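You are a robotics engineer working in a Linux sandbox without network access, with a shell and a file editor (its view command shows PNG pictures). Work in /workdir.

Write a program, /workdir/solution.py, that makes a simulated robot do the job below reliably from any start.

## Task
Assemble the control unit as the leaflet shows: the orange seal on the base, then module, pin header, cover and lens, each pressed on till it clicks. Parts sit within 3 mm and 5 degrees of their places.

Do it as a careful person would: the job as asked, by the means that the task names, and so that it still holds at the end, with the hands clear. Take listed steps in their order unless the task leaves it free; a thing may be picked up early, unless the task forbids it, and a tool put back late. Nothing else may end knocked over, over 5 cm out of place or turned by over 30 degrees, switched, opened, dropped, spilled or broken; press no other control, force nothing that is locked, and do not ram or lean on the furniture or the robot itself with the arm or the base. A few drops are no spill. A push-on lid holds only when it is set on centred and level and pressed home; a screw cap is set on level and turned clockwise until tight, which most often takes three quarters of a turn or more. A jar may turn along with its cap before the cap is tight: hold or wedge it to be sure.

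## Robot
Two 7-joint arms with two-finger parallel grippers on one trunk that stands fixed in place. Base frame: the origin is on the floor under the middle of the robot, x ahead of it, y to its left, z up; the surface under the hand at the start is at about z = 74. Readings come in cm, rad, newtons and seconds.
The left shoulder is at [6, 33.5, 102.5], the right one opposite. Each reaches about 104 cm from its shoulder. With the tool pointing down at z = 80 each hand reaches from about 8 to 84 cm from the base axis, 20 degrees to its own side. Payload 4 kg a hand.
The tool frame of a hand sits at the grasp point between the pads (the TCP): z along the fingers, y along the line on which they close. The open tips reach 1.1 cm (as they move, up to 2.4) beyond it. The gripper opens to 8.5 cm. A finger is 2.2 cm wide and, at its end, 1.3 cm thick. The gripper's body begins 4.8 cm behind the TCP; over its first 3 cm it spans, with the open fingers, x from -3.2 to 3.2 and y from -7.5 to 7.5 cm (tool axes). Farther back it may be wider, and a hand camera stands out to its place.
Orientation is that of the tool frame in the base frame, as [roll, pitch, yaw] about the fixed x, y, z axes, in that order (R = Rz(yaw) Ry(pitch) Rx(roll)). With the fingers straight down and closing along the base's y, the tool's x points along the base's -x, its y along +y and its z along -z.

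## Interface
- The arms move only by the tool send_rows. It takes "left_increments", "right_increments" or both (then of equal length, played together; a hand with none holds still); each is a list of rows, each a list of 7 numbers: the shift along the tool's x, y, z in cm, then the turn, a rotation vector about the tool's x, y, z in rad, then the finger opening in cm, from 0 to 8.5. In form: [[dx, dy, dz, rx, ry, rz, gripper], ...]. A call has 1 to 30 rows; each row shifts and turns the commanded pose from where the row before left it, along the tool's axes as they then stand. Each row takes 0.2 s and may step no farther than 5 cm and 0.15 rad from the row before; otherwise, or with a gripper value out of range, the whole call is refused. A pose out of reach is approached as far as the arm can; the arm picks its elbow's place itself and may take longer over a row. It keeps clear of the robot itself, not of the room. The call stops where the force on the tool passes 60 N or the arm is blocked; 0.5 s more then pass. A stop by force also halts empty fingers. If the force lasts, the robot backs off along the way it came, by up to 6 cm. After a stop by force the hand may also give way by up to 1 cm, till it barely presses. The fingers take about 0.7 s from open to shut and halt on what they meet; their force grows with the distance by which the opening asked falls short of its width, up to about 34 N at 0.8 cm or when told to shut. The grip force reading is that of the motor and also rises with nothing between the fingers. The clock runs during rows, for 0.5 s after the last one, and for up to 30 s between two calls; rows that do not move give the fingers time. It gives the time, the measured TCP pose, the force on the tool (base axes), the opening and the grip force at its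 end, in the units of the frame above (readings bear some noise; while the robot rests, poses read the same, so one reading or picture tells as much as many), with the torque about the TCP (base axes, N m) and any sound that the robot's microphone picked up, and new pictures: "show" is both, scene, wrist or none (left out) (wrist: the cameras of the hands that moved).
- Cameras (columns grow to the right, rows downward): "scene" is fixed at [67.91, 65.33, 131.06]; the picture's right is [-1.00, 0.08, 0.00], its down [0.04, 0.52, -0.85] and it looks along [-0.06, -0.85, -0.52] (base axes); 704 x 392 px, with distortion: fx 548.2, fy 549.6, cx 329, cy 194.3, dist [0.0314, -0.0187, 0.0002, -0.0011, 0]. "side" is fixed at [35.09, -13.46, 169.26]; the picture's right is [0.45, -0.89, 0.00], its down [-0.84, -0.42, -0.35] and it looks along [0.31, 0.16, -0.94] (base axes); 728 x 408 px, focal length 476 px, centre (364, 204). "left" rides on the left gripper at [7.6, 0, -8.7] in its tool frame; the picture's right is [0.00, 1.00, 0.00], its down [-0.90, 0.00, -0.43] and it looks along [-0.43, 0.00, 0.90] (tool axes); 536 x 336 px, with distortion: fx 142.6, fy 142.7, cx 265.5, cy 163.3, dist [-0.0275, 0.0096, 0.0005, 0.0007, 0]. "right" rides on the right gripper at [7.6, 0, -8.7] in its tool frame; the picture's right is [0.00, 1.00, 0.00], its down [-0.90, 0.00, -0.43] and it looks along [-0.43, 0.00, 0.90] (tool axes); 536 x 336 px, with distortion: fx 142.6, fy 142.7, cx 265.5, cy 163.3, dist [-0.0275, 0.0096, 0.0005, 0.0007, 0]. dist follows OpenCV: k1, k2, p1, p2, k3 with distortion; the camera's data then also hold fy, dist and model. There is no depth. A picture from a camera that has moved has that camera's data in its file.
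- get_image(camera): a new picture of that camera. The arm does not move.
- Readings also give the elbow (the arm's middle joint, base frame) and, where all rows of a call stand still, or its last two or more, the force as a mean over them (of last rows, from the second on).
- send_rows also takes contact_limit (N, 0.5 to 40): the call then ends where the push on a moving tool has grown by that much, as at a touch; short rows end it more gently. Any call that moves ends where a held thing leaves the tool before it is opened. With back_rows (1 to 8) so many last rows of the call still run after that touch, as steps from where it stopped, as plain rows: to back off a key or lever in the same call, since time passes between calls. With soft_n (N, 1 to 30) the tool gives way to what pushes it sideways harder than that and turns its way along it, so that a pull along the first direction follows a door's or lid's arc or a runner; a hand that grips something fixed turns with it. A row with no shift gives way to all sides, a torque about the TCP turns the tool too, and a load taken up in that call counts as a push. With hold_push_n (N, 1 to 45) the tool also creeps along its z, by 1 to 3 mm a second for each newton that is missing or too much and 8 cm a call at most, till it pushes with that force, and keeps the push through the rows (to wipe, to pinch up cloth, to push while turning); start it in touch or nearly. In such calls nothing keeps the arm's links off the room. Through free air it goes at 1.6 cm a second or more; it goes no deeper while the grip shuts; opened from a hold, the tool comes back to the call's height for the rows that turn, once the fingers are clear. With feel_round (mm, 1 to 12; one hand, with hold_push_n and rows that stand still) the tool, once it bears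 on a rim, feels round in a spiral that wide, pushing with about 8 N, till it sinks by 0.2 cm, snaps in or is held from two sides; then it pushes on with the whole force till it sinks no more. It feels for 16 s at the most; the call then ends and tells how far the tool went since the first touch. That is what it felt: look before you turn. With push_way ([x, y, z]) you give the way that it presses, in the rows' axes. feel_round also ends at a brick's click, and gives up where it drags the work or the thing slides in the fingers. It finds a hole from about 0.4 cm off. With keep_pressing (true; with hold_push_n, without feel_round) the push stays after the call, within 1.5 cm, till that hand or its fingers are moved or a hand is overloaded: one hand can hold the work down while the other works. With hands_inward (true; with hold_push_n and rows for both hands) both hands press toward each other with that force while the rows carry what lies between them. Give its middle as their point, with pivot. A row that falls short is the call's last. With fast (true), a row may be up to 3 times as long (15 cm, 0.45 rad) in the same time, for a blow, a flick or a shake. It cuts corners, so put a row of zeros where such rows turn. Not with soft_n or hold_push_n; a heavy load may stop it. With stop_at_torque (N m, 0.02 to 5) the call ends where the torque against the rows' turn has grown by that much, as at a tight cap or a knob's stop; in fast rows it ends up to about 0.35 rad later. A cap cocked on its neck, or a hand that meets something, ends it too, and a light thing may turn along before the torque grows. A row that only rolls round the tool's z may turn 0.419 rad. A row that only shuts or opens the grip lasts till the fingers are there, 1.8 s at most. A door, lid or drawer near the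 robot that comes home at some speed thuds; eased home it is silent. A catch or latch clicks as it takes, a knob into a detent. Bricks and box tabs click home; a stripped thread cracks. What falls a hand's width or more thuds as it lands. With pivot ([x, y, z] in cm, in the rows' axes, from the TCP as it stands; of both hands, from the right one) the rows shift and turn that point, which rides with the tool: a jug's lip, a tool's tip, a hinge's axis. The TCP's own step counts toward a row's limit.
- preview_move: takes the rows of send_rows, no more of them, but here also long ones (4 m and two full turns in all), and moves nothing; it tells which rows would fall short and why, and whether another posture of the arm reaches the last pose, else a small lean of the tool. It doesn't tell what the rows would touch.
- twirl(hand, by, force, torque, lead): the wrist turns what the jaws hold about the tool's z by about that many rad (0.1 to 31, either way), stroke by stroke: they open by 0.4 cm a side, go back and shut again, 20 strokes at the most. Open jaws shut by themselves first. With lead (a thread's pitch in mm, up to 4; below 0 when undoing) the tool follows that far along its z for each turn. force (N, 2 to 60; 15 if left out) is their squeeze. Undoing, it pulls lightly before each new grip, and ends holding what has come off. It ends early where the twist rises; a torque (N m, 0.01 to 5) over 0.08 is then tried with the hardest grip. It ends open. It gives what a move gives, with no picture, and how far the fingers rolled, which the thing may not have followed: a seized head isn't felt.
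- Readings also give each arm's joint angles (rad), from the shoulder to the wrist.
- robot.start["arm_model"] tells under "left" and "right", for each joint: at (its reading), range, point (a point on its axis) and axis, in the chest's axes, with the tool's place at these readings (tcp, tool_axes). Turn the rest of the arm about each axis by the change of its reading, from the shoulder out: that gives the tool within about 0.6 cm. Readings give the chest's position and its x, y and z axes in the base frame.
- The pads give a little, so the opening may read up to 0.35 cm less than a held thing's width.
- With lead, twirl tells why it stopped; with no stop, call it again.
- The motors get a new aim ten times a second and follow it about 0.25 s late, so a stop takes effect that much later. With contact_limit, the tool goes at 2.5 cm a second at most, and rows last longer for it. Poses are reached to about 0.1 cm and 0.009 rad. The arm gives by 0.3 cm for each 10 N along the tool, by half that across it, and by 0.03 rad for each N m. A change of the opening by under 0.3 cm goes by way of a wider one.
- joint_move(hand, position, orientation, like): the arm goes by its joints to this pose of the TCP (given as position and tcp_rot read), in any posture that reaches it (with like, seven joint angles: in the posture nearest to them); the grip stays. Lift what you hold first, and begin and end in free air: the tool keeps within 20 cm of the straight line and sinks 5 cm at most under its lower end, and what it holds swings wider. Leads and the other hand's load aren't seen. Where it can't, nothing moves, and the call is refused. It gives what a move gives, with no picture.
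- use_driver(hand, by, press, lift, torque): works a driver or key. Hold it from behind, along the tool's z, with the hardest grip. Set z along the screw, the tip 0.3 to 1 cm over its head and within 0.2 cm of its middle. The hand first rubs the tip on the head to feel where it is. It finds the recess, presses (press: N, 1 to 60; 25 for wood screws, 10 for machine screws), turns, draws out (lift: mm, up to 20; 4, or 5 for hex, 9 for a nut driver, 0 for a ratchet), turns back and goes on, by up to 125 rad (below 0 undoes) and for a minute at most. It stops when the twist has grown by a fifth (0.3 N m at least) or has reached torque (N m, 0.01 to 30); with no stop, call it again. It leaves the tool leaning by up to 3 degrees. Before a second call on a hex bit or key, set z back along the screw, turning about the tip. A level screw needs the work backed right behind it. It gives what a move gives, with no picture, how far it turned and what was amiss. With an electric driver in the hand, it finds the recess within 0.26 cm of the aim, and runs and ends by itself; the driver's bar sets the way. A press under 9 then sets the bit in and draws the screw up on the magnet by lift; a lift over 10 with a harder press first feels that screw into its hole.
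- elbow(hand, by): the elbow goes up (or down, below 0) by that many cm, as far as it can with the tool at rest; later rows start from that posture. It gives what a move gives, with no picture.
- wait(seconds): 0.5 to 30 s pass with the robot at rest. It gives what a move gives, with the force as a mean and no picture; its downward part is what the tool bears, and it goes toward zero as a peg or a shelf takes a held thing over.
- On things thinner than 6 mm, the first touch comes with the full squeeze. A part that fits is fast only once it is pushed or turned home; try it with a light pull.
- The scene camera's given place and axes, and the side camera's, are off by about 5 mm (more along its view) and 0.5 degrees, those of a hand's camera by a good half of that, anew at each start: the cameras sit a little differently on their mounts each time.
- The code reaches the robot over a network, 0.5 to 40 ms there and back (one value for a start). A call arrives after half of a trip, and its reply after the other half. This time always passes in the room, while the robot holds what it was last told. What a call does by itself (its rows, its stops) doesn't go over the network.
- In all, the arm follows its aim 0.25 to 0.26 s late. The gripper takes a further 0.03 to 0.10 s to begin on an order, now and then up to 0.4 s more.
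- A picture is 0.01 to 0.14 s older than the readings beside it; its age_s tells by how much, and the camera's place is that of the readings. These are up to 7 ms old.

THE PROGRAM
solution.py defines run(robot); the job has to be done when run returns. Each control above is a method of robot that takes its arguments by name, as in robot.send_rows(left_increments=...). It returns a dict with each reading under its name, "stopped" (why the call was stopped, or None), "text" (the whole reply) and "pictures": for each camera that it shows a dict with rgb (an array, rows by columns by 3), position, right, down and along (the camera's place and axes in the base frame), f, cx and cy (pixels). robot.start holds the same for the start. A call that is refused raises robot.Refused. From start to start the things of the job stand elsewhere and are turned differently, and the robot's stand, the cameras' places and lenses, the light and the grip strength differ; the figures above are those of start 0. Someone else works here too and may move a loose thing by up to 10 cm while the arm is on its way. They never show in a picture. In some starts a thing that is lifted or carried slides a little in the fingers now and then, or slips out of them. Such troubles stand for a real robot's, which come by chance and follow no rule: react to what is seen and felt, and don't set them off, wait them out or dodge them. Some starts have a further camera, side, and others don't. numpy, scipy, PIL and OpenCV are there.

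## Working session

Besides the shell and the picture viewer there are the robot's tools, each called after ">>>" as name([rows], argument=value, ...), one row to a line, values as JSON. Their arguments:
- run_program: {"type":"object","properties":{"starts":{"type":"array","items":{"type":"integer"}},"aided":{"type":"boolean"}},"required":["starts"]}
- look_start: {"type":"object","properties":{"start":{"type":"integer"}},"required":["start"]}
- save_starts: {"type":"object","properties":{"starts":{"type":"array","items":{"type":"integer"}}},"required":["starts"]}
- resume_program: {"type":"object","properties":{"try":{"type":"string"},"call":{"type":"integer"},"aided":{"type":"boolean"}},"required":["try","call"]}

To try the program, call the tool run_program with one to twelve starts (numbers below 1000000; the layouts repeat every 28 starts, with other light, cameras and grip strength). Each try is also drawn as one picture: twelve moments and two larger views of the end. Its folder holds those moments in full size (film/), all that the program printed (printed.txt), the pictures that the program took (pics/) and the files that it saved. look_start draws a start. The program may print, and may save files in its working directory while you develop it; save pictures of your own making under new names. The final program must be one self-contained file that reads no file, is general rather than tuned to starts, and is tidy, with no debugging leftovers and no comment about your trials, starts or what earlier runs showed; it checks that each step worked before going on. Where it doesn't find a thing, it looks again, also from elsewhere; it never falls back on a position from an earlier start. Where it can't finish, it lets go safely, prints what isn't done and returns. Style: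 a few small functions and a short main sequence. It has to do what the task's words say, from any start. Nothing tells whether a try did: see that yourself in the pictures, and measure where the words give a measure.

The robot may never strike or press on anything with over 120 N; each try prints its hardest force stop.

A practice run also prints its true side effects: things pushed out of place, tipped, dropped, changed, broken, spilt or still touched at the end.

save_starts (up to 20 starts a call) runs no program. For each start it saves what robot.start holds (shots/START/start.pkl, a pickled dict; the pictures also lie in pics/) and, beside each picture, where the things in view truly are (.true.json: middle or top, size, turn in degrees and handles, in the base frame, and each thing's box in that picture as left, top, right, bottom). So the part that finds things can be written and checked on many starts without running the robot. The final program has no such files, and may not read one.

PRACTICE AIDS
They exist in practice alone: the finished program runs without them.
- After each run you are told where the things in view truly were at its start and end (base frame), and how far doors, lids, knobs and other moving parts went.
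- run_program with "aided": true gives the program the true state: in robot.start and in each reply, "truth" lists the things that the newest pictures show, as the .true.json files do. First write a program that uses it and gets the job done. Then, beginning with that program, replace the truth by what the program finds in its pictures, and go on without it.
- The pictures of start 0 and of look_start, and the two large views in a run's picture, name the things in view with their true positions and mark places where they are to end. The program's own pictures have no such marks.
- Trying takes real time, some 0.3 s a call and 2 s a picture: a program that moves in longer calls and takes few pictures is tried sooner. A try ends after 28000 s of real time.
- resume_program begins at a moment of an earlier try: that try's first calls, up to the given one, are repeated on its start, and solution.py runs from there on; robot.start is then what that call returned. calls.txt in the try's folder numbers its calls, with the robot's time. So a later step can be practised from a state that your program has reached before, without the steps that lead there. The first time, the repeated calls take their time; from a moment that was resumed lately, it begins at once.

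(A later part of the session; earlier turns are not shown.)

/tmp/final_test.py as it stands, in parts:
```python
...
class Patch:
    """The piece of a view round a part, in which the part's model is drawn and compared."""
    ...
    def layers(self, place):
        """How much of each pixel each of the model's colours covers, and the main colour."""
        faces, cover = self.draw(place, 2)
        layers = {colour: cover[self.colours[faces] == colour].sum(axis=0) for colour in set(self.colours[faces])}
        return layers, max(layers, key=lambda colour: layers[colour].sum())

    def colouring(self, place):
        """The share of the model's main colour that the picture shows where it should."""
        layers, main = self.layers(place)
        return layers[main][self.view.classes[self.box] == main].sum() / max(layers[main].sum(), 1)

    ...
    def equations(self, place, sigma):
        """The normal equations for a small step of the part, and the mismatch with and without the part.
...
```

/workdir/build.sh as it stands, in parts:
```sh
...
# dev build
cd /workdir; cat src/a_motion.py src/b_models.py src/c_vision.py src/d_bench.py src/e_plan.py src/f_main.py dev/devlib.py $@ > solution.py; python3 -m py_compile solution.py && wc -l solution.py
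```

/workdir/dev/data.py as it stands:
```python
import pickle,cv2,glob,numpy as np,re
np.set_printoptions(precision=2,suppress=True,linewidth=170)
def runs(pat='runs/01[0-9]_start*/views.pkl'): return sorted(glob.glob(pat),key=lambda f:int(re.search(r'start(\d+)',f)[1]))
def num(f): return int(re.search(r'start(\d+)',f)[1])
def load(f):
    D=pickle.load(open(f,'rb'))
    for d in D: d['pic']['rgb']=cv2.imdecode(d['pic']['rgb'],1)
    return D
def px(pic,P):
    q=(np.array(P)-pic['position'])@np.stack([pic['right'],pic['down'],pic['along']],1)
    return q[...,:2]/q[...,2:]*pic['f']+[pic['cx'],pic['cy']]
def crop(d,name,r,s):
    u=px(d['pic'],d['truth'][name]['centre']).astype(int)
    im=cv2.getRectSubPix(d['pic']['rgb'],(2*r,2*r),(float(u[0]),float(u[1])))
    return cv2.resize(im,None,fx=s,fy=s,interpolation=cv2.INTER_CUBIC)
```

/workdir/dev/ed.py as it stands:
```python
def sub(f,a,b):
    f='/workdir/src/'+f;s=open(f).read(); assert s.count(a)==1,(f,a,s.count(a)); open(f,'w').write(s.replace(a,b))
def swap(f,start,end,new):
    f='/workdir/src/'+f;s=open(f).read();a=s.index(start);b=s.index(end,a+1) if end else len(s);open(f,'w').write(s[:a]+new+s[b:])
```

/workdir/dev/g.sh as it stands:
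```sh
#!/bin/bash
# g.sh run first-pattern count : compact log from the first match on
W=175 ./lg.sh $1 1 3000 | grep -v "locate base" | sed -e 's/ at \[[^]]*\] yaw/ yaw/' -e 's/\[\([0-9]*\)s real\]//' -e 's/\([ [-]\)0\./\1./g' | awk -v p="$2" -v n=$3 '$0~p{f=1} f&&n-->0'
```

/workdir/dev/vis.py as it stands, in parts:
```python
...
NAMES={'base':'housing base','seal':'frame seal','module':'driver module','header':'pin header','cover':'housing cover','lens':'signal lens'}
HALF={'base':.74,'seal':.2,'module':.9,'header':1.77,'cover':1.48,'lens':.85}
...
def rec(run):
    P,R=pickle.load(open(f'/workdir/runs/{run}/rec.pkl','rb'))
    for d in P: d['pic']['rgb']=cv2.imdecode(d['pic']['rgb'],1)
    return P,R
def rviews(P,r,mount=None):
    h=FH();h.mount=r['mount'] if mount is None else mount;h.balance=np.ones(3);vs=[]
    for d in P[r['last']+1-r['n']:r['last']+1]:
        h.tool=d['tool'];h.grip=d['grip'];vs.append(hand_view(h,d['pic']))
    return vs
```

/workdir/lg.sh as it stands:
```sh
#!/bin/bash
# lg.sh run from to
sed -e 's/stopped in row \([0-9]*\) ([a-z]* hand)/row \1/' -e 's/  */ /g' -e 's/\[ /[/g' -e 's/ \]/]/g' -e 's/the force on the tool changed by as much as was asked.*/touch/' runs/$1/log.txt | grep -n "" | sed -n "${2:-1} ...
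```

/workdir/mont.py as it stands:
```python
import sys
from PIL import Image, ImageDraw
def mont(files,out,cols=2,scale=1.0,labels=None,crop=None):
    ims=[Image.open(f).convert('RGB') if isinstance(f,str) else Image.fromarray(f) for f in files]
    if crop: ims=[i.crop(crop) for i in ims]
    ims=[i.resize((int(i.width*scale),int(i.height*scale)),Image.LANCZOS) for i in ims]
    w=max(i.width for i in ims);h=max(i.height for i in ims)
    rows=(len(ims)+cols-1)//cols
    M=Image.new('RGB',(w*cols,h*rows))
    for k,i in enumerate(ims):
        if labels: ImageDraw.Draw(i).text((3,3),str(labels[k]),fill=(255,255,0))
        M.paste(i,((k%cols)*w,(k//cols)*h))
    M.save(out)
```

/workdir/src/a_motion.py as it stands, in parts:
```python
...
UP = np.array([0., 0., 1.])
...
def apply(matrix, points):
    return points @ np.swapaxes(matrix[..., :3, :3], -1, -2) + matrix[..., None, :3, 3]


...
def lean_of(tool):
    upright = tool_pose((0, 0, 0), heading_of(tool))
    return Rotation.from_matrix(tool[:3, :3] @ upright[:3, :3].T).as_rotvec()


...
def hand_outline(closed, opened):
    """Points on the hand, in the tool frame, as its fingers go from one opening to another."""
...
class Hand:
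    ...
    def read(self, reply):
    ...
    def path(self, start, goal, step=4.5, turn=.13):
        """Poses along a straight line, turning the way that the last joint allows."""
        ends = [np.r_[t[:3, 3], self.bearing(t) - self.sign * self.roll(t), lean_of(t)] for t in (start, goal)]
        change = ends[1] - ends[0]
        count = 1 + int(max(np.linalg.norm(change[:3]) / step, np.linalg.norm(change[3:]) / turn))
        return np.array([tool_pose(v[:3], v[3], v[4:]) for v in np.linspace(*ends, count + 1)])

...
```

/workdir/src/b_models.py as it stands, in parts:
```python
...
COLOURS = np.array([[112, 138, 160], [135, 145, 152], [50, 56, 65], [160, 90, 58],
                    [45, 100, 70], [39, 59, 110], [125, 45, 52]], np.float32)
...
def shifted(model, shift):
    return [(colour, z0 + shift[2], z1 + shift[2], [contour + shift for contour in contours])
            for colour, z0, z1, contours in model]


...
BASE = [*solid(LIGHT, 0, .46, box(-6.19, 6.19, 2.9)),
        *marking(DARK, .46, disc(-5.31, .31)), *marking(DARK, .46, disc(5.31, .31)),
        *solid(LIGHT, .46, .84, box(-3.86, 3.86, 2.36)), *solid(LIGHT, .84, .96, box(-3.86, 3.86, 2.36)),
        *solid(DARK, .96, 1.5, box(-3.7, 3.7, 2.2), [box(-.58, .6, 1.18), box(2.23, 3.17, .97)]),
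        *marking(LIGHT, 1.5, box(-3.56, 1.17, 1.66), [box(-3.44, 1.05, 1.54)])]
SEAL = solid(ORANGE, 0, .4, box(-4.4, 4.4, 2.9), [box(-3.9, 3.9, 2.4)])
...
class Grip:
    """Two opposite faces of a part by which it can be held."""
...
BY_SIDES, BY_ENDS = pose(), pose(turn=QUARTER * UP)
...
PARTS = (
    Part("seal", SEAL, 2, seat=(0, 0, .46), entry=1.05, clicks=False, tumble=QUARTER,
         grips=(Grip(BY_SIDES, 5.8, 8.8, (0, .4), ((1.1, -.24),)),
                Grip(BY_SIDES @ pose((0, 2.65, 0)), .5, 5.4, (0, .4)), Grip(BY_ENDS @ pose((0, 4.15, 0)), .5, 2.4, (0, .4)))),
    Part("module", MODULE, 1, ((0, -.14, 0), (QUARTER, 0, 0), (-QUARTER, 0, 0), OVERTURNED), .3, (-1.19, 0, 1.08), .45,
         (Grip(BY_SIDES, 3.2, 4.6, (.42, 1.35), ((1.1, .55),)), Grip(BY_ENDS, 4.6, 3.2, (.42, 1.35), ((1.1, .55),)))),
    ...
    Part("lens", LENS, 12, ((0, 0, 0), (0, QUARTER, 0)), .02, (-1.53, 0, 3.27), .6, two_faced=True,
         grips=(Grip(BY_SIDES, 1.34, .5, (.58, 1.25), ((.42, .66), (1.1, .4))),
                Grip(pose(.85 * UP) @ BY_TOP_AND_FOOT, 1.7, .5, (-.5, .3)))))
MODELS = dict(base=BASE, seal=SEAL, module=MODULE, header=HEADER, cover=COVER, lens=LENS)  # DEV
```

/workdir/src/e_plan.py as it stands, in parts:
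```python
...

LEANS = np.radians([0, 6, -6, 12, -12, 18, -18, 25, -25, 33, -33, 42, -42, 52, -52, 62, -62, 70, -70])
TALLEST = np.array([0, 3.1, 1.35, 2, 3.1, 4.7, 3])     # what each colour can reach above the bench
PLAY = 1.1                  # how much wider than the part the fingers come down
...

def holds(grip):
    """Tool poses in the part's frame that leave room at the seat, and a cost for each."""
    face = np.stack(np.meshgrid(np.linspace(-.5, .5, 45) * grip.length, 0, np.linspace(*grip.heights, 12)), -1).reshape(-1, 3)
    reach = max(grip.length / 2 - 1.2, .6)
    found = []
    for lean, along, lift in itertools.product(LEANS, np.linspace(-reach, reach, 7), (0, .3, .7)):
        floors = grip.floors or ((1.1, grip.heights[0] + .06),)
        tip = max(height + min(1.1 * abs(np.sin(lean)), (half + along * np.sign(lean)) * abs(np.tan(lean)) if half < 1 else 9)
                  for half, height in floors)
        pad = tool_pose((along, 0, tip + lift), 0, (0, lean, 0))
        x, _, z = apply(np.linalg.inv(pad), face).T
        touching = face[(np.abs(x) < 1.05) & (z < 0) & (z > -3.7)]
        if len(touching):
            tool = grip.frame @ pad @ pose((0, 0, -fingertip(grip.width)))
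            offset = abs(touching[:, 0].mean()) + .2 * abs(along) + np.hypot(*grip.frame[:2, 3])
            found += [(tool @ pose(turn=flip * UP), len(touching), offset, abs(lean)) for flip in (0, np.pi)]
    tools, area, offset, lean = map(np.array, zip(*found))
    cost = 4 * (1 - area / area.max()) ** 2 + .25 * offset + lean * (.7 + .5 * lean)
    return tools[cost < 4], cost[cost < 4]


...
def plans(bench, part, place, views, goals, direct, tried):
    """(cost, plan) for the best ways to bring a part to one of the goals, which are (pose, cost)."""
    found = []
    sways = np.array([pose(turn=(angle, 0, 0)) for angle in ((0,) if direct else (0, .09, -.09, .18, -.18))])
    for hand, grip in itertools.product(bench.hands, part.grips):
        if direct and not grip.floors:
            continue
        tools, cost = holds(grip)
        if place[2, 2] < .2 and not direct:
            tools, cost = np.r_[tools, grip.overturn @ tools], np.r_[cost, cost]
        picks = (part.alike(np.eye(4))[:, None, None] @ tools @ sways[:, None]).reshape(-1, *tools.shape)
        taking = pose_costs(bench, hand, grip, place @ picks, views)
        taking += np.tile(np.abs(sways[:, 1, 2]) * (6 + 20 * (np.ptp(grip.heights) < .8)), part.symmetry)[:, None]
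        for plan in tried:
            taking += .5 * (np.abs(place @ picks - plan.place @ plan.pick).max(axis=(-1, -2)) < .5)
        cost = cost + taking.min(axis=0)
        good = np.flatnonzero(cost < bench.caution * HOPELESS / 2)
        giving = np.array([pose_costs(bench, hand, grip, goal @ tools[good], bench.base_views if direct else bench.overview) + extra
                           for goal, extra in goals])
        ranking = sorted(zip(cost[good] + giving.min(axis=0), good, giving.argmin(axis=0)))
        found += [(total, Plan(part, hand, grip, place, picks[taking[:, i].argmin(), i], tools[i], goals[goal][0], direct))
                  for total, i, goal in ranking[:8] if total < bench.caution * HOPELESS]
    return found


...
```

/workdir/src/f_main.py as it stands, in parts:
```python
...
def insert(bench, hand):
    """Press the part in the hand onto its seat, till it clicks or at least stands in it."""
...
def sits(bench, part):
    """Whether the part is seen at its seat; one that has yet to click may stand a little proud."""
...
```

```bash
cd /workdir; cat > dev/h.sh <<'EOF'
#!/bin/bash
# h.sh run pattern count: even more compact
dev/g.sh $1 "$2" 4000 | grep -v "^[0-9]*:sits.*share \[\. \. \.\]" | sed -e 's/ share \[[^]]*\]//' -e 's/ | vs expected/ vs/' -e 's/ width / w/' -e 's/ roll [^ ]*//' -e 's/signal \|pin \|housing \|frame \|driver //' | cut -c1-${W:-130} | head -$3
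EOF
chmod +x dev/h.sh; dev/h.sh 023_start14 "PLAN lens" 50; echo; dev/h.sh 023_start11 "PLAN lens" 60
```

```text
45:PLAN lens cost 3.83 left w1.3 hold [-1.43 . 3.24] lean 25/65 direct False 
46:SCENARIO relay lens
47:hover lens l #55 yaw 14 tilt .0 | err [-3.85 6.69 -.07] yaw 1 true tilt 162
48:SETBACK the lens is no longer where it was
49:locate lens r #58 yaw 22 tilt .3 | err [-2.68 3.05 3.72] yaw 8 true tilt 162
50:locate lens r #61 yaw 15 tilt .1 | err [.1 -.04 -.29] yaw 1 true tilt 162
51:SCENARIO no plan
52:SCENARIO done
53:locate lens r #70 yaw 17 tilt .0 | err [.08 -.02 -.23] yaw 3 true tilt 162
54:PLAN lens cost 9.47 right w1.3 hold [-1.43 . 3.24] lean 25/65 direct False 
55:hover lens r #77 yaw 17 tilt .3 | err [.08 -.01 -.21] yaw 3 true tilt 162
56: took .61 [-. -.02 -.09] [-.6 -.4 1.9] 5.3
57:SETBACK the fingers missed the lens
58: moved lens [61.4, -31.7, 74.9] -> [61.5, -32.4, 74.9] 39.0 162
61:locate lens r #83 yaw 14 tilt .0 | err [.11 .04 -.19] yaw 5 true tilt 162
62:PLAN lens cost 9.47 right w1.3 hold [-1.43 . 3.24] lean 25/65 direct False 
63:hover lens r #90 yaw 14 tilt .6 | err [.11 .03 -.17] yaw 5 true tilt 162
64: took .62 [-.12 -.04 -.21] [. -.4 4.3] 3.9
65:SETBACK the fingers missed the lens
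66: > right 739s [61.07 -33.9 77.7] row 3: the held thing left the tool
69:locate lens r #96 yaw 13 tilt .1 | err [.06 .04 -.19] yaw -6 true tilt 180
70:PLAN lens cost 9.47 right w1.3 hold [-1.43 . 3.24] lean 25/65 direct False 
71:hover lens r #103 yaw 13 tilt .3 | err [.07 .04 -.15] yaw -6 true tilt 180
72: took .84 [-.07 .09 -.05] [-.6 -.1 1.3] .1
73:SETBACK the fingers missed the lens
76:locate lens r #109 yaw 18 tilt .1 | err [.07 .03 -.18] yaw -1 true tilt 180
77:PLAN lens cost 9.47 right w1.3 hold [-1.43 . 3.24] lean 25/65 direct False 
78:hover lens r #116 yaw 18 tilt .1 | err [.08 .03 -.1] yaw -1 true tilt 180
79: took .84 [.04 .01 -.01] [-.2 .6 -1.] .1
80:SETBACK the fingers missed the lens
83:locate lens r #122 yaw -2 tilt .2 | err [.09 .06 -.19] yaw 9 true tilt 180
84:PLAN lens cost 9.47 right w1.3 hold [-1.43 . 3.24] lean 25/65 direct False 
85:hover lens r #129 yaw -2 tilt .4 | err [.09 .06 -.13] yaw 9 true tilt 180
86: took .81 [-.05 .04 .02] [.1 -.3 1.4] .3
87:SETBACK the fingers missed the lens
90:locate lens r #135 yaw -1 tilt .1 | err [.08 -.04 -.2] yaw 8 true tilt 180
91:PLAN lens cost 9.47 right w1.3 hold [-1.43 . 3.24] lean 25/65 direct False 
92:hover lens r #142 yaw -0 tilt .5 | err [.08 -.04 -.12] yaw 9 true tilt 180
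93: took .58 [.07 .06 -.06] [.8 .6 2.3] 7.2
94:SETBACK the fingers missed the lens
95: moved lens [61.4, -32.7, 74.8] -> [62.2, -32.2, 74.9] 35.0 162
98:locate lens r #148 yaw 15 tilt .1 | err [.07 -.01 -.24] yaw 10 true tilt 162
99:PLAN lens cost 9.47 right w1.3 hold [-1.43 . 3.24] lean 25/65 direct False 
100:hover lens r #155 yaw 15 tilt .2 | err [.07 -.02 -.25] yaw 9 true tilt 162
101: took .79 [-.07 -.03 .07] [.1 -.4 1.7] .1
102:SETBACK the fingers missed the lens
105:locate lens r #161 yaw -2 tilt .2 | err [.15 . -.16] yaw -8 true tilt 180
106:PLAN lens cost 9.47 right w1.3 hold [-1.43 . 3.24] lean 25/65 direct False 
107:hover lens r #168 yaw -2 tilt .4 | err [.15 -. -.13] yaw -8 true tilt 180
108: took .81 [.03 .03 -.05] [.4 -.5 2.9] .1

45:PLAN lens cost 3.83 left w1.3 hold [-1.43 . 3.24] lean 25/65 direct False 
46:SCENARIO relay lens
47:hover lens l #52 yaw 14 tilt .3 | err [-.08 .05 .11] yaw -13 true tilt 0
48: took .78 [-.03 -.06 -.26] [.1 -1.2 3.2] .9
49:SETBACK the fingers missed the lens
50:locate lens l #55 yaw -2 tilt .1 | err [-.03 -.04 .04] yaw 0 true tilt 0
51:SCENARIO no plan
52:SCENARIO done
53:locate lens l #64 yaw 14 tilt .1 | err [-.05 -.01 .05] yaw -14 true tilt 0
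54:PLAN lens cost 9.47 left w1.3 hold [-1.43 . 3.24] lean 25/65 direct False 
55:hover lens l #71 yaw 14 tilt .6 | err [-.05 -. .09] yaw -14 true tilt 0
56: took .91 [-.12 -.14 -.18] [-.4 . 2.8] 2.2
57:SETBACK the fingers missed the lens
58: > left 646s [62.8 14.33 77.97] row 3: the held thing left the tool
61:locate lens l #77 yaw 17 tilt .1 | err [-.06 -.01 .03] yaw -13 true tilt 0
62:PLAN lens cost 9.47 left w1.3 hold [-1.43 . 3.24] lean 25/65 direct False 
63:hover lens l #84 yaw 17 tilt .4 | err [-.05 -. .09] yaw -13 true tilt 0
64: took .99 [-.05 -.07 -.19] [.6 -.4 2.6] 4.1
65:SETBACK the fingers missed the lens
66: > left 742s [63.59 13.83 77.89] row 3: the held thing left the tool
69:locate lens l #90 yaw 16 tilt .1 | err [-.05 -.07 .05] yaw 13 true tilt 0
70:PLAN lens cost 9.47 left w1.3 hold [-1.43 . 3.24] lean 25/65 direct False 
71:hover lens l #97 yaw 15 tilt .7 | err [-.03 -.07 .13] yaw 12 true tilt 0
72: took .94 [-.13 -.02 -.22] [.3 .3 2.4] 2.2
73:SETBACK the fingers missed the lens
74: > left 841s [64.34 13.96 77.94] row 3: the held thing left the tool
77:locate lens l #103 yaw 2 tilt .1 | err [-.07 -.03 -.] yaw -0 true tilt 0
78:PLAN lens cost 9.47 left w1.3 hold [-1.43 . 3.24] lean 25/65 direct False 
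79:hover lens l #110 yaw 1 tilt .7 | err [-.06 -.04 .09] yaw -1 true tilt 0
80: took 1.16 [.05 -.02 -.03] [.1 .3 2.4] 10.5
81: > left 943s [57.82 2.47 83.38] row 14: the held thing left the tool
82:SETBACK the lens has slipped out of the fingers
83: moved lens [64.0, 15.7, 74.8] -> [59.2, 1.5, 78.3] -50.0 90
86:locate lens l #116 yaw 2 tilt 88.9 | err [-.11 .07 -.08] yaw -8 true tilt 90
87:PLAN lens cost 6.69 left w1.3 hold [2.08 . 2.26] lean 20/70 direct True 
88:hover lens l #117 yaw -4 tilt 90.0 | err [-.07 .04 -.06] yaw -14 true tilt 90
89: > left 988s [60.22 2.75 81.] row 7: touch
90: > left 993s [60.26 2.72 80.98] row 4: touch
91: > left 1008s [60.18 2.71 80.96] row 4: touch
92:SETBACK something is in the way to the lens
95:locate lens l #123 yaw -6 tilt 88.7 | err [-.07 .05 -.01] yaw 14 true tilt 90
96:PLAN lens cost 5.64 right w1.7 hold [-1.97 -. .85] lean 0/0 direct False 
97:hover lens r #133 yaw 54 tilt 89.5 | err [-.04 .12 -.03] yaw 14 true tilt 90
98: took 1.69 [-.01 .01 -.07] [.3 -.2 -.3] 14.9
99: > right 1134s [57.54 -4. 76.55] row 4: touch
100: pushed [.01 .09 .14] -.3 0 row 4: touch
101: moved lens [59.2, 1.5, 78.3] -> [57.5, -3.9, 74.6] 93.0 90
104:locate lens r #139 yaw -178 tilt 83.9 | err [-.06 .06 .02] yaw -1 true tilt 90
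105:PLAN lens cost 1.68 left w1.3 hold [1.88 . 2.26] lean 14/70 direct True 
106:hover lens l #143 yaw -178 tilt 83.5 | err [-.1 -.06 .03] yaw -1 true tilt 90
107: took 1.28 [.02 -.01 .01] [-.1 .6 -.1] 14.2
109: truly off [.14 .12] slid .13 tilt 6 yaw 4
110: > left 1249s [60.25 3.5 79.84] row 4: touch
111: pushed [.31 .01 -.04] .5 3 row 4: touch
113: truly off [.04 .13] slid .09 tilt 6 yaw 4
114: pushed [.31 .05 -.07] 7.7 3 None
115: moved lens [62.1, 3.5, 79.4] -> [62.1, 3.5, 78.3] -142.0 0
117:sits lens l #150 yaw -176 tilt .0 | err [-.09 -. .03] yaw -4 true tilt 0 vs [-. .02 .23] [. . -.5]
118: > left 1305s [62.09 3.46 81.43] heard: snap
119: pushed [.02 -.1 -.18] 2.6 4 None
```

```bash
cd /workdir; dev/h.sh 023_start12 "PLAN header" 22; echo; dev/g.sh 023_start15 "SETBACK the seal" 2 ; grep -B8 -A6 "not to be seen" runs/023_start15/log.txt | sed -e 's/  */ /g' | cut -c1-170;  for s in 8 10 25 29 31; do echo == $s; dev/h.sh 023_start$s "SCENARIO relay" 70 | grep "PLAN\|took\|SETBACK\|SCENARIO [nd]\|moved\|truly" | grep -v "cover" | cut -d: -f2- | head -22; done
```

```text
27:PLAN header cost .50 left w2.8 hold [-.6 . 3.61] lean 25/25 direct True 
28:hover header l #34 yaw -173 tilt .6 | err [-.11 .03 -.01] yaw -0 true tilt 0
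29: took 2.82 [-.03 -.08 .04] [-.4 .2 -.2] 18.5
31: truly off [.12 .05] slid .26 tilt 10 yaw -1
32: pushed [.26 .04 -.52] 9.1 1 None
34: truly off [.12 .05] slid .29 tilt 10 yaw -1
35: pushed [.25 .1 -.52] 8.0 1 None
37: truly off [.12 .05] slid .27 tilt 10 yaw 0
38: > left 339s [67.66 -7.5 79.25] row 6: touch
39: pushed [.27 .02 -.56] 2.3 1 row 6: touch
40: moved header [68.4, -7.4, 77.8] -> [67.7, -7.6, 76.9] -176.0 51
42:sits header r #43 yaw 3 tilt .1 | err [.78 -.08 -.73] yaw -1 true tilt 51 vs [.15 -.28 -.68] [-. -.1 -1.3]
43:locate header r #46 yaw -175 tilt 52.3 | err [-.06 .06 -.08] yaw 1 true tilt 51
44:PLAN header cost .01 right w2.8 hold [.2 . 3.37] lean 52/0 direct True 
45:hover header r #47 yaw -176 tilt 51.3 | err [-.07 .06 -.09] yaw 0 true tilt 51
46: took 3.17 [-.05 .07 .02] [-.4 -.9 .8] 26.5
47:SETBACK the fingers missed the header
49:sits header r #50 yaw 3 tilt .2 | err [.79 -.13 -.67] yaw -1 true tilt 51 vs [.15 -.29 -.61] [. -.2 -1.7]
50:locate header r #53 yaw -176 tilt 52.2 | err [-.03 .03 -.09] yaw 0 true tilt 51
51:PLAN header cost .22 left w2.8 hold [-.49 . 3.54] lean 64/12 direct True 
52:hover header l #57 yaw -176 tilt 52.0 | err [-.1 -.01 -.12] yaw 0 true tilt 51
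53: took 3.16 [.02 .02 -.03] [.2 .3 -.3] 31.5

10:SETBACK the seal has slipped out of the fingers
11: moved frame seal [48.6, 18.2, 74.2] -> [51.5, 4.9, 74.5] 156.0 3
sits seal r #28 at [57.42 -5.14 74.7 ] yaw 135 tilt 0.9 share [0.65 0.59 0.68] | err [ 0.12 -0.04 0. ] yaw 0 true tilt 0 | vs expected [0.04 0.04 0.04] [ 0.1 0.9 -0. ]
locate module l #31 at [69.81 19.82 75.37] yaw -13 tilt 18.1 share [0.67 0.72 0.78] | err [0.11 0.02 0.06] yaw 0 true tilt 19
PLAN module cost 1.80 right width 3.2 hold [-1.46 0. 3.11] lean 36/18 roll -1.1/2.0 direct True [376s real]
hover module r #35 at [69.83 19.74 75.32] yaw -13 tilt 17.6 share [0.75 0.72 0.78 0.65] | err [ 0.13 -0.06 0.01] yaw -0 true tilt 19
 took 3.25 [ 0.02 -0.02 0.03] [0.7 0.1 0.3] 12.3
locate base r #36 at [57.46 -5.18 74.75] yaw 135 tilt 0.1 share [0.] | err [ 0.06 -0.08 0.04] yaw 0 true tilt 0
locate base r #37 at [57.45 -5.19 74.75] yaw 135 tilt 0.1 share [0.] | err [ 0.05 -0.09 0.04] yaw 0 true tilt 0
locate base r #38 at [57.44 -5.16 74.75] yaw -45 tilt 0.1 share [0.] | err [ 0.04 -0.06 0.04] yaw -180 true tilt 0
SETBACK the base is not to be seen
 > right 334s [63.47 0.19 76.79] stopped in row 4 (right hand): touch
 pushed [0.09 0.04 0.02] 0.3 0 stopped in row 4 (right hand): the force on the tool changed by as much as was asked; the commanded pose now lies on the row's line, as far
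 moved driver module [64.5, -11.0, 81.8] -> [63.0, 1.8, 74.8] 105.0 8
locate base r #41 at [57.49 -5.15 74.75] yaw 135 tilt 0.1 share [0.64 0.72 0.83] | err [ 0.09 -0.05 0.04] yaw 0 true tilt 0
sits module r #41 at [58.31 -6. 75.59] yaw 135 tilt 7.1 share [0. 0. 0.] | err [-4.69 -7.8 0.78] yaw 30 true tilt 8 | vs expected [ 0.12 0.04 -0.39] [ 1.3 -7. 0.1]
locate module l #44 at [63.07 1.85 74.88] yaw 105 tilt 6.5 share [0.81 0.72 0.67] | err [0.07 0.06 0.07] yaw 0 true tilt 8
== 8
 took .81 [-.14 -.04 -.24] [.9 -.7 3.] .9
SETBACK the fingers missed the lens
SCENARIO no plan
SCENARIO done
PLAN lens cost 9.79 right w1.3 hold [-1.43 . 3.24] lean 25/65 direct False 
 took .79 [-.08 -.07 -.23] [.4 -1. 3.3] .9
SETBACK the fingers missed the lens
PLAN lens cost 9.79 right w1.3 hold [-1.43 . 3.24] lean 25/65 direct False 
 took .79 [-.07 .07 -.3] [.6 -.1 -.1] .1
SETBACK the fingers missed the lens
 moved lens [74.2, -3.9, 74.8] -> [75.1, -3.4, 74.7] 138.0 90
PLAN lens cost 5.67 left w1.7 hold [-1.97 -.6 .85] lean 60/0 direct False 
 took 1.66 [.02 -.02 -.06] [-.7 .4 -.3] 20.1
 moved lens [75.1, -3.4, 74.7] -> [58.1, .1, 74.7] 99.0 90
PLAN lens cost 2.30 left w1.3 hold [1.88 . 2.26] lean 17/70 direct True 
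 took 1.30 [-.02 .01 .] [-.5 .5 -.6] 19.7
SETBACK the lens has slipped out of the fingers
 moved lens [58.1, .1, 74.7] -> [60.9, -18.2, 74.7] -2.0 90
PLAN lens cost 2.71 right w1.3 hold [2.08 . 2.26] lean 20/70 direct True 
 took 1.23 [.02 .06 -.07] [. .4 2.3] 17.5
 truly off [. -.03] slid -.02 tilt 2 yaw -14
== 10
 took 1.04 [-.09 -.03 -.12] [.1 -.3 2.7] 4.7
SETBACK the fingers missed the lens
 moved lens [61.8, -35.7, 74.8] -> [59.6, -34.8, 74.9] -25.0 162
SCENARIO no plan
SCENARIO done
PLAN lens cost 9.47 right w1.3 hold [-1.43 . 3.24] lean 25/65 direct False 
 took 1.03 [-.03 .03 -.01] [-1.2 -.8 -.6] 6.0
SETBACK the fingers missed the lens
 moved lens [59.5, -34.7, 74.9] -> [58.5, -39.6, 74.7] 138.0 90
 moved lens [58.5, -39.6, 74.7] -> [58.5, -43.5, 74.7] 139.0 90
PLAN lens cost 9.47 right w1.3 hold [-1.43 . 3.24] lean 25/65 direct False 
SETBACK the lens is no longer where it was
PLAN lens cost 2.79 right w1.3 hold [2.08 . 2.26] lean 20/70 direct True 
 took 1.28 [-.02 . -.04] [1. -.4 2.] 9.3
 truly off [.1 -.02] slid -.02 tilt 1 yaw 4
 truly off [-.02 .05] slid .01 tilt 1 yaw 4
 moved lens [68.1, -1.2, 79.5] -> [68.0, -1.1, 78.3] 170.0 0
== 25
 took .81 [-.18 -.01 -.23] [. .3 .7] .1
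SETBACK the fingers missed the lens
 moved lens [74.6, 8.4, 74.8] -> [74.9, 9.4, 74.7] 176.0 90
PLAN lens cost .14 left w1.7 hold [-2.07 -.35 .85] lean 9/6 direct False 
 took 1.67 [-. -.01 .03] [-.4 -.6 -.3] 14.1
SCENARIO done
 moved lens [74.9, 9.4, 74.7] -> [59.4, -6.6, 74.7] -175.0 90
PLAN lens cost 11.17 left w1.7 hold [-2.27 -.6 .85] lean 5/0 direct False 
SETBACK something is in the way to the lens
PLAN lens cost 7.28 left w1.7 hold [-1.97 -.6 .85] lean 0/0 direct False 
 took 1.69 [-.04 -.02 -.03] [.1 -.7 .6] 13.4
 moved lens [59.4, -6.6, 74.7] -> [58.6, 1.3, 74.6] -21.0 90
PLAN lens cost 2.55 left w1.3 hold [2.08 . 2.26] lean 16/70 direct True 
 took 1.23 [-.11 .04 .01] [. 1.4 -.9] 10.4
 truly off [-.09 -.16] slid .04 tilt 5 yaw 3
== 29
 took 2.81 [.01 .02 .01] [. -.2 .4] 12.4
 moved header [73.2, 2.5, 75.8] -> [58.8, 2.7, 74.7] 60.0 90
PLAN header cost .00 left w3.5 hold [-1.96 -. 1.78] lean 0/0 direct False 
 took 3.57 [-.02 -.02 -.04] [-.3 .7 1.5] 12.1
SCENARIO done
 moved header [58.8, 2.7, 74.7] -> [52.7, -7.2, 74.7] 68.0 90
PLAN header cost 5.67 right w3.5 hold [-1.96 .2 1.78] lean 0/0 direct False 
 took 3.57 [.05 .01 .02] [-.3 . 1.] 11.7
 moved header [52.7, -7.2, 74.7] -> [58.5, 1.5, 74.7] -112.0 90
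PLAN header cost 1.92 left w2.8 hold [1.87 . 3.32] lean 38/52 direct True 
 took 2.79 [-. .01 .] [-.4 -.6 .4] 12.2
 truly off [-.03 -.21] slid -.06 tilt 1 yaw 0
 moved header [55.6, -11.3, 78.2] -> [55.7, -11.4, 76.8] -112.0 0
 took 5.48 [.01 .01 -.03] [.9 -.4 .7] 12.7
 truly off [.04 -.09] slid .01 tilt 0 yaw 1
PLAN lens cost .11 right w1.3 hold [. . 3.09] lean 0/0 direct True 
 took 1.27 [.02 -.04 -.04] [. .6 -.1] 11.6
 truly off [-.09 -.03] slid -.09 tilt 1 yaw -5
== 31
 took 2.79 [.03 .04 .05] [.4 .3 -.3] 19.1
 moved header [50.4, -4.5, 75.8] -> [58.2, -.1, 74.7] -150.0 90
PLAN header cost .00 left w3.5 hold [-1.96 -. 1.78] lean 0/0 direct False 
 took 3.55 [-.05 -.02 .] [.5 .1 .6] 19.8
SCENARIO done
 moved header [58.2, -.1, 74.7] -> [47.3, -19.3, 74.7] -179.0 90
PLAN header cost 5.75 left w3.5 hold [-1.96 -. 1.78] lean 0/0 direct False 
 took 3.58 [.08 .02 -.07] [.6 .6 .] 19.2
 moved header [47.3, -19.3, 74.7] -> [58.1, .1, 74.7] -30.0 90
PLAN header cost 4.86 right w2.8 hold [-2.03 . 2.84] lean 20/70 direct False 
 took 2.84 [-.03 .06 .01] [.2 .3 .] 19.2
 moved header [58.1, .1, 74.7] -> [51.5, -3.9, 75.8] -30.0 0
PLAN header cost .00 right w1.4 hold [. . 4.37] lean 0/0 direct True 
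 took 1.40 [.02 .04 .02] [.2 .1 .4] 21.1
 truly off [-. .] slid -.01 tilt 1 yaw 0
 moved header [48.3, -23.8, 78.1] -> [48.3, -23.8, 76.8] .0 0
 took 5.47 [.01 . -.04] [-.6 -.3 .3] 19.5
 truly off [.1 .1] slid -.03 tilt 0 yaw 0
PLAN lens cost .12 right w1.3 hold [-.35 . 3.05] lean 6/6 direct True 
 took 1.29 [-. .04 -.01] [.5 .7 .3] 12.9
 truly off [.03 .03] slid -.08 tilt 1 yaw -12
```

```bash
cd /workdir; python3 - <<'EOF'
import sys; sys.path.insert(0,'dev')
from ed import *
sub('e_plan.py','62, -62, 70, -70])','62, -62, 70, -70, 80, -80])')
sub('e_plan.py','''def holds(grip):
    """Tool poses in the part's frame that leave room at the seat, and a cost for each."""''','''def holds(grip, direct):
    """Tool poses in the part's frame, with a cost for each; those for the direct way leave room at the seat."""''')
sub('e_plan.py','np.linspace(-reach, reach, 7), (0, .3, .7)):','np.linspace(-reach, reach, 7), (-.3, 0, .3, .7)[direct:]):')
sub('e_plan.py','tools, cost = holds(grip)','tools, cost = holds(grip, direct)')
sub('b_models.py','Grip(BY_SIDES, 1.34, .5,','Grip(BY_SIDES, 1.34, .2,')
EOF
cat > /tmp/t.py <<'EOF'
import sys;sys.path.insert(0,'/workdir/dev')
from vis import *
for f in ('d_bench','e_plan'): exec(open(f'/workdir/src/{f}.py').read())
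np.set_printoptions(precision=2,suppress=True)
g=PARTS[4].grips[0]
for direct in (True,False):
    t,c=holds(g,direct);pts=apply(t,hand_outline(g.width,g.width+PLAY)[20:])
    ok=(pts[...,0].min(axis=1)>-.66)&(pts[...,2].min(axis=1)>0)
    for i in np.flatnonzero(ok)[np.argsort(c[ok])][:12:2]: print(direct,c[i].round(2),t[i][:3,3],np.degrees(np.linalg.norm(lean_of(t[i]))).round(),pts[i,:,0].min().round(2),pts[i,:,2].min().round(2))
P,R=rec('023_start15');ims=[]
for r in R:
    if r['last'] in (36,37,38,41) and r['part']=='base':
        v=rviews(P,r)[0];p=Patch(v,BASE+shifted(SEAL,(0,0,.46)),r['place'],10);print(p.colouring(r['place']))
        ims+=[cv2.resize(np.uint8(v.rgb[p.box].clip(0,255)),(300,300)),cv2.resize(np.uint8(COLOURS[v.classes[p.box]]*1.5).clip(0,255),(300,300),interpolation=0)]
mont(ims,'pics/m.png',4)
EOF
python3 /tmp/t.py
```

```text
True 0.14 [0.6  0.   3.09] 0.0 -0.5 0.66
True 0.75 [0.85 0.   3.18] 6.0 -0.49 0.65
True 1.39 [0.6  0.   3.39] 0.0 -0.5 0.96
True 1.74 [1.1  0.   3.25] 12.0 -0.48 0.65
True 1.97 [1.99 0.   1.9 ] 80.0 -0.59 0.4
True 2.22 [1.15 0.   3.23] 18.0 -0.65 0.59
False 0.03 [0.6  0.   2.79] 0.0 -0.5 0.36
False 0.11 [0.85 0.   2.88] 6.0 -0.49 0.35
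False 0.14 [0.6  0.   3.09] 0.0 -0.5 0.66
False 0.38 [1.1  0.   2.95] 12.0 -0.48 0.35
False 0.61 [1.15 0.   2.93] 18.0 -0.65 0.29
False 0.75 [0.85 0.   3.18] 6.0 -0.49 0.65
0.46463665
0.48247454
0.31466186
0.8472323
```

View /workdir/pics/m.png

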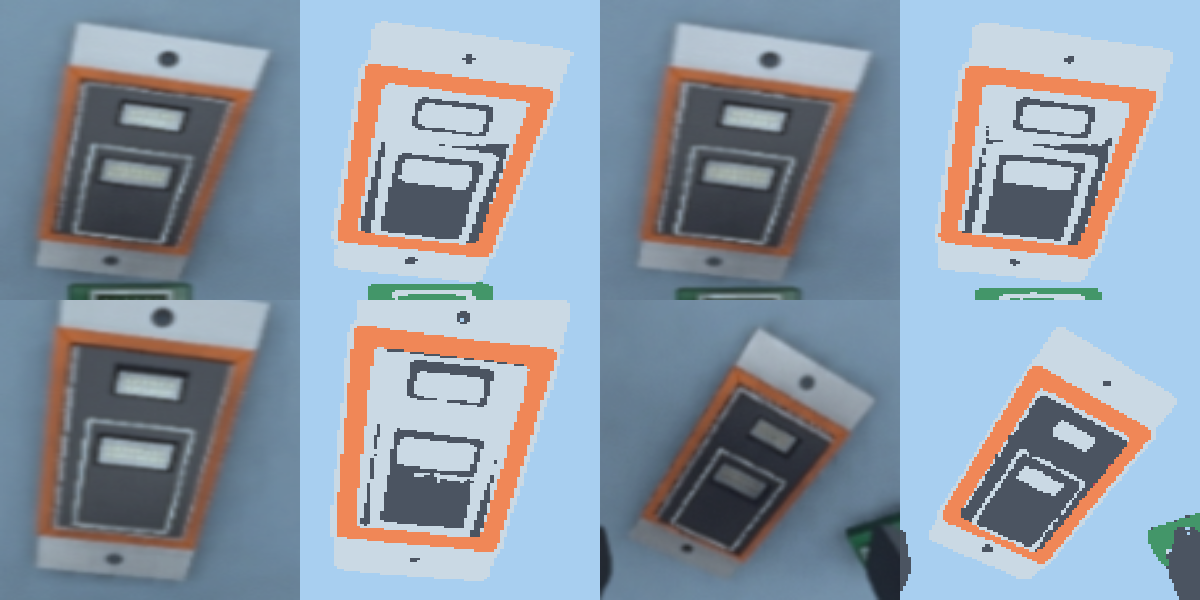

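```bash
cd /workdir; cat > dev/gate.py <<'EOF'
import sys,glob;sys.path.insert(0,'/workdir/dev')
from vis import *
cv2.setNumThreads(1)
rows=[]
for run in sorted(glob.glob('/workdir/runs/021_*')+glob.glob('/workdir/runs/023_*')+glob.glob('/workdir/runs/016_*'))[int(sys.argv[1])::2]:
    try: P,R=rec(run.split('/')[-1])
    except Exception: continue
    for r in R:
        if r['tag'] not in('locate','sits'): continue
        n=r['part'];t=P[r['last']]['truth'].get(NAMES[n])
        if not t: continue
        if n=='base':
            parts=list(PARTS[:r['fitted']]);hid='module' if len(parts)>3 else None
            m=BASE+[f for p in parts if p.name!=hid for f in shifted(p.model,p.seat)]
        else: m=MODELS[n]
        if r['last']+1-r['n']<0: continue
        vs=rviews(P,r);old=[];new=[];sh=[]
        for v in vs:
            p=Patch(v,m,r['place'],4);L,main=p.layers(r['place']);c=v.classes[p.box]
            old.append(L[main][c==main].sum()/max(L[main].sum(),1));new.append(sum(l[c==k].sum() for k,l in L.items())/max(sum(L.values()).sum(),1))
            mm=Patch(v,m,r['place'],12).equations(r['place'],1)[2];sh.append(1-mm[0]/max(mm[1],1))
        err=np.linalg.norm(apply(r['place'],HALF[n]*UP[None])[0]-t['centre'])
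        rows.append((run[-11:],r['last'],r['tag'],n,np.mean(old),np.mean(new),np.median(sh),err))
pickle.dump(rows,open(f'/tmp/gate{sys.argv[1]}.pkl','wb'))
EOF
(OMP_NUM_THREADS=1 OPENBLAS_NUM_THREADS=1 python3 dev/gate.py 0 &  OMP_NUM_THREADS=1 OPENBLAS_NUM_THREADS=1 python3 dev/gate.py 1; wait); python3 - <<'EOF'
import pickle,numpy as np
rows=pickle.load(open('/tmp/gate0.pkl','rb'))+pickle.load(open('/tmp/gate1.pkl','rb'))
for n in 'base seal module header cover lens'.split():
    g=[r for r in rows if r[3]==n and r[7]<.5];b=[r for r in rows if r[3]==n and r[7]>1 and r[6]>.25]
    print(n,len(g),'good old',np.sort([r[4] for r in g])[:4].round(2),'new',np.sort([r[5] for r in g])[:4].round(2),'| bad',len(b),'old',np.sort([r[4] for r in b])[-4:].round(2),'new',np.sort([r[5] for r in b])[-4:].round(2))
for r in rows:
    if r[7]>1 and r[6]>.25 and r[5]>.4: print(r[:4],np.round(r[4:],2))
EOF
```

```text
base 436 good old [0.3  0.31 0.43 0.44] new [0.33 0.61 0.62 0.63] | bad 0 old [] new []
seal 85 good old [0.86 0.87 0.87 0.87] new [0.86 0.87 0.87 0.87] | bad 11 old [0. 0. 0. 0.] new [0. 0. 0. 0.]
module 59 good old [0.81 0.81 0.82 0.88] new [0.69 0.7  0.72 0.72] | bad 20 old [0.   0.   0.08 0.77] new [0.15 0.15 0.15 0.64]
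header 59 good old [0.77 0.79 0.79 0.81] new [0.77 0.79 0.79 0.81] | bad 13 old [0.   0.75 0.75 0.75] new [0.3  0.75 0.75 0.75]
cover 50 good old [0.66 0.69 0.69 0.72] new [0.66 0.69 0.71 0.72] | bad 0 old [] new []
lens 109 good old [0.65 0.66 0.68 0.7 ] new [0.65 0.66 0.68 0.7 ] | bad 53 old [0.19 0.23 0.61 0.62] new [0.19 0.23 0.61 0.62]
('021_start14', 31, 'locate', 'module') [0.77 0.64 0.39 1.44]
('023_start14', 45, 'locate', 'lens') [0.62 0.62 0.96 7.71]
('023_start10', 74, 'locate', 'lens') [0.61 0.61 0.95 5.02]
('023_start12', 43, 'sits', 'header') [0.75 0.75 0.35 1.07]
('023_start12', 50, 'sits', 'header') [0.75 0.75 0.33 1.04]
('023_start12', 60, 'sits', 'header') [0.75 0.75 0.32 1.03]
```

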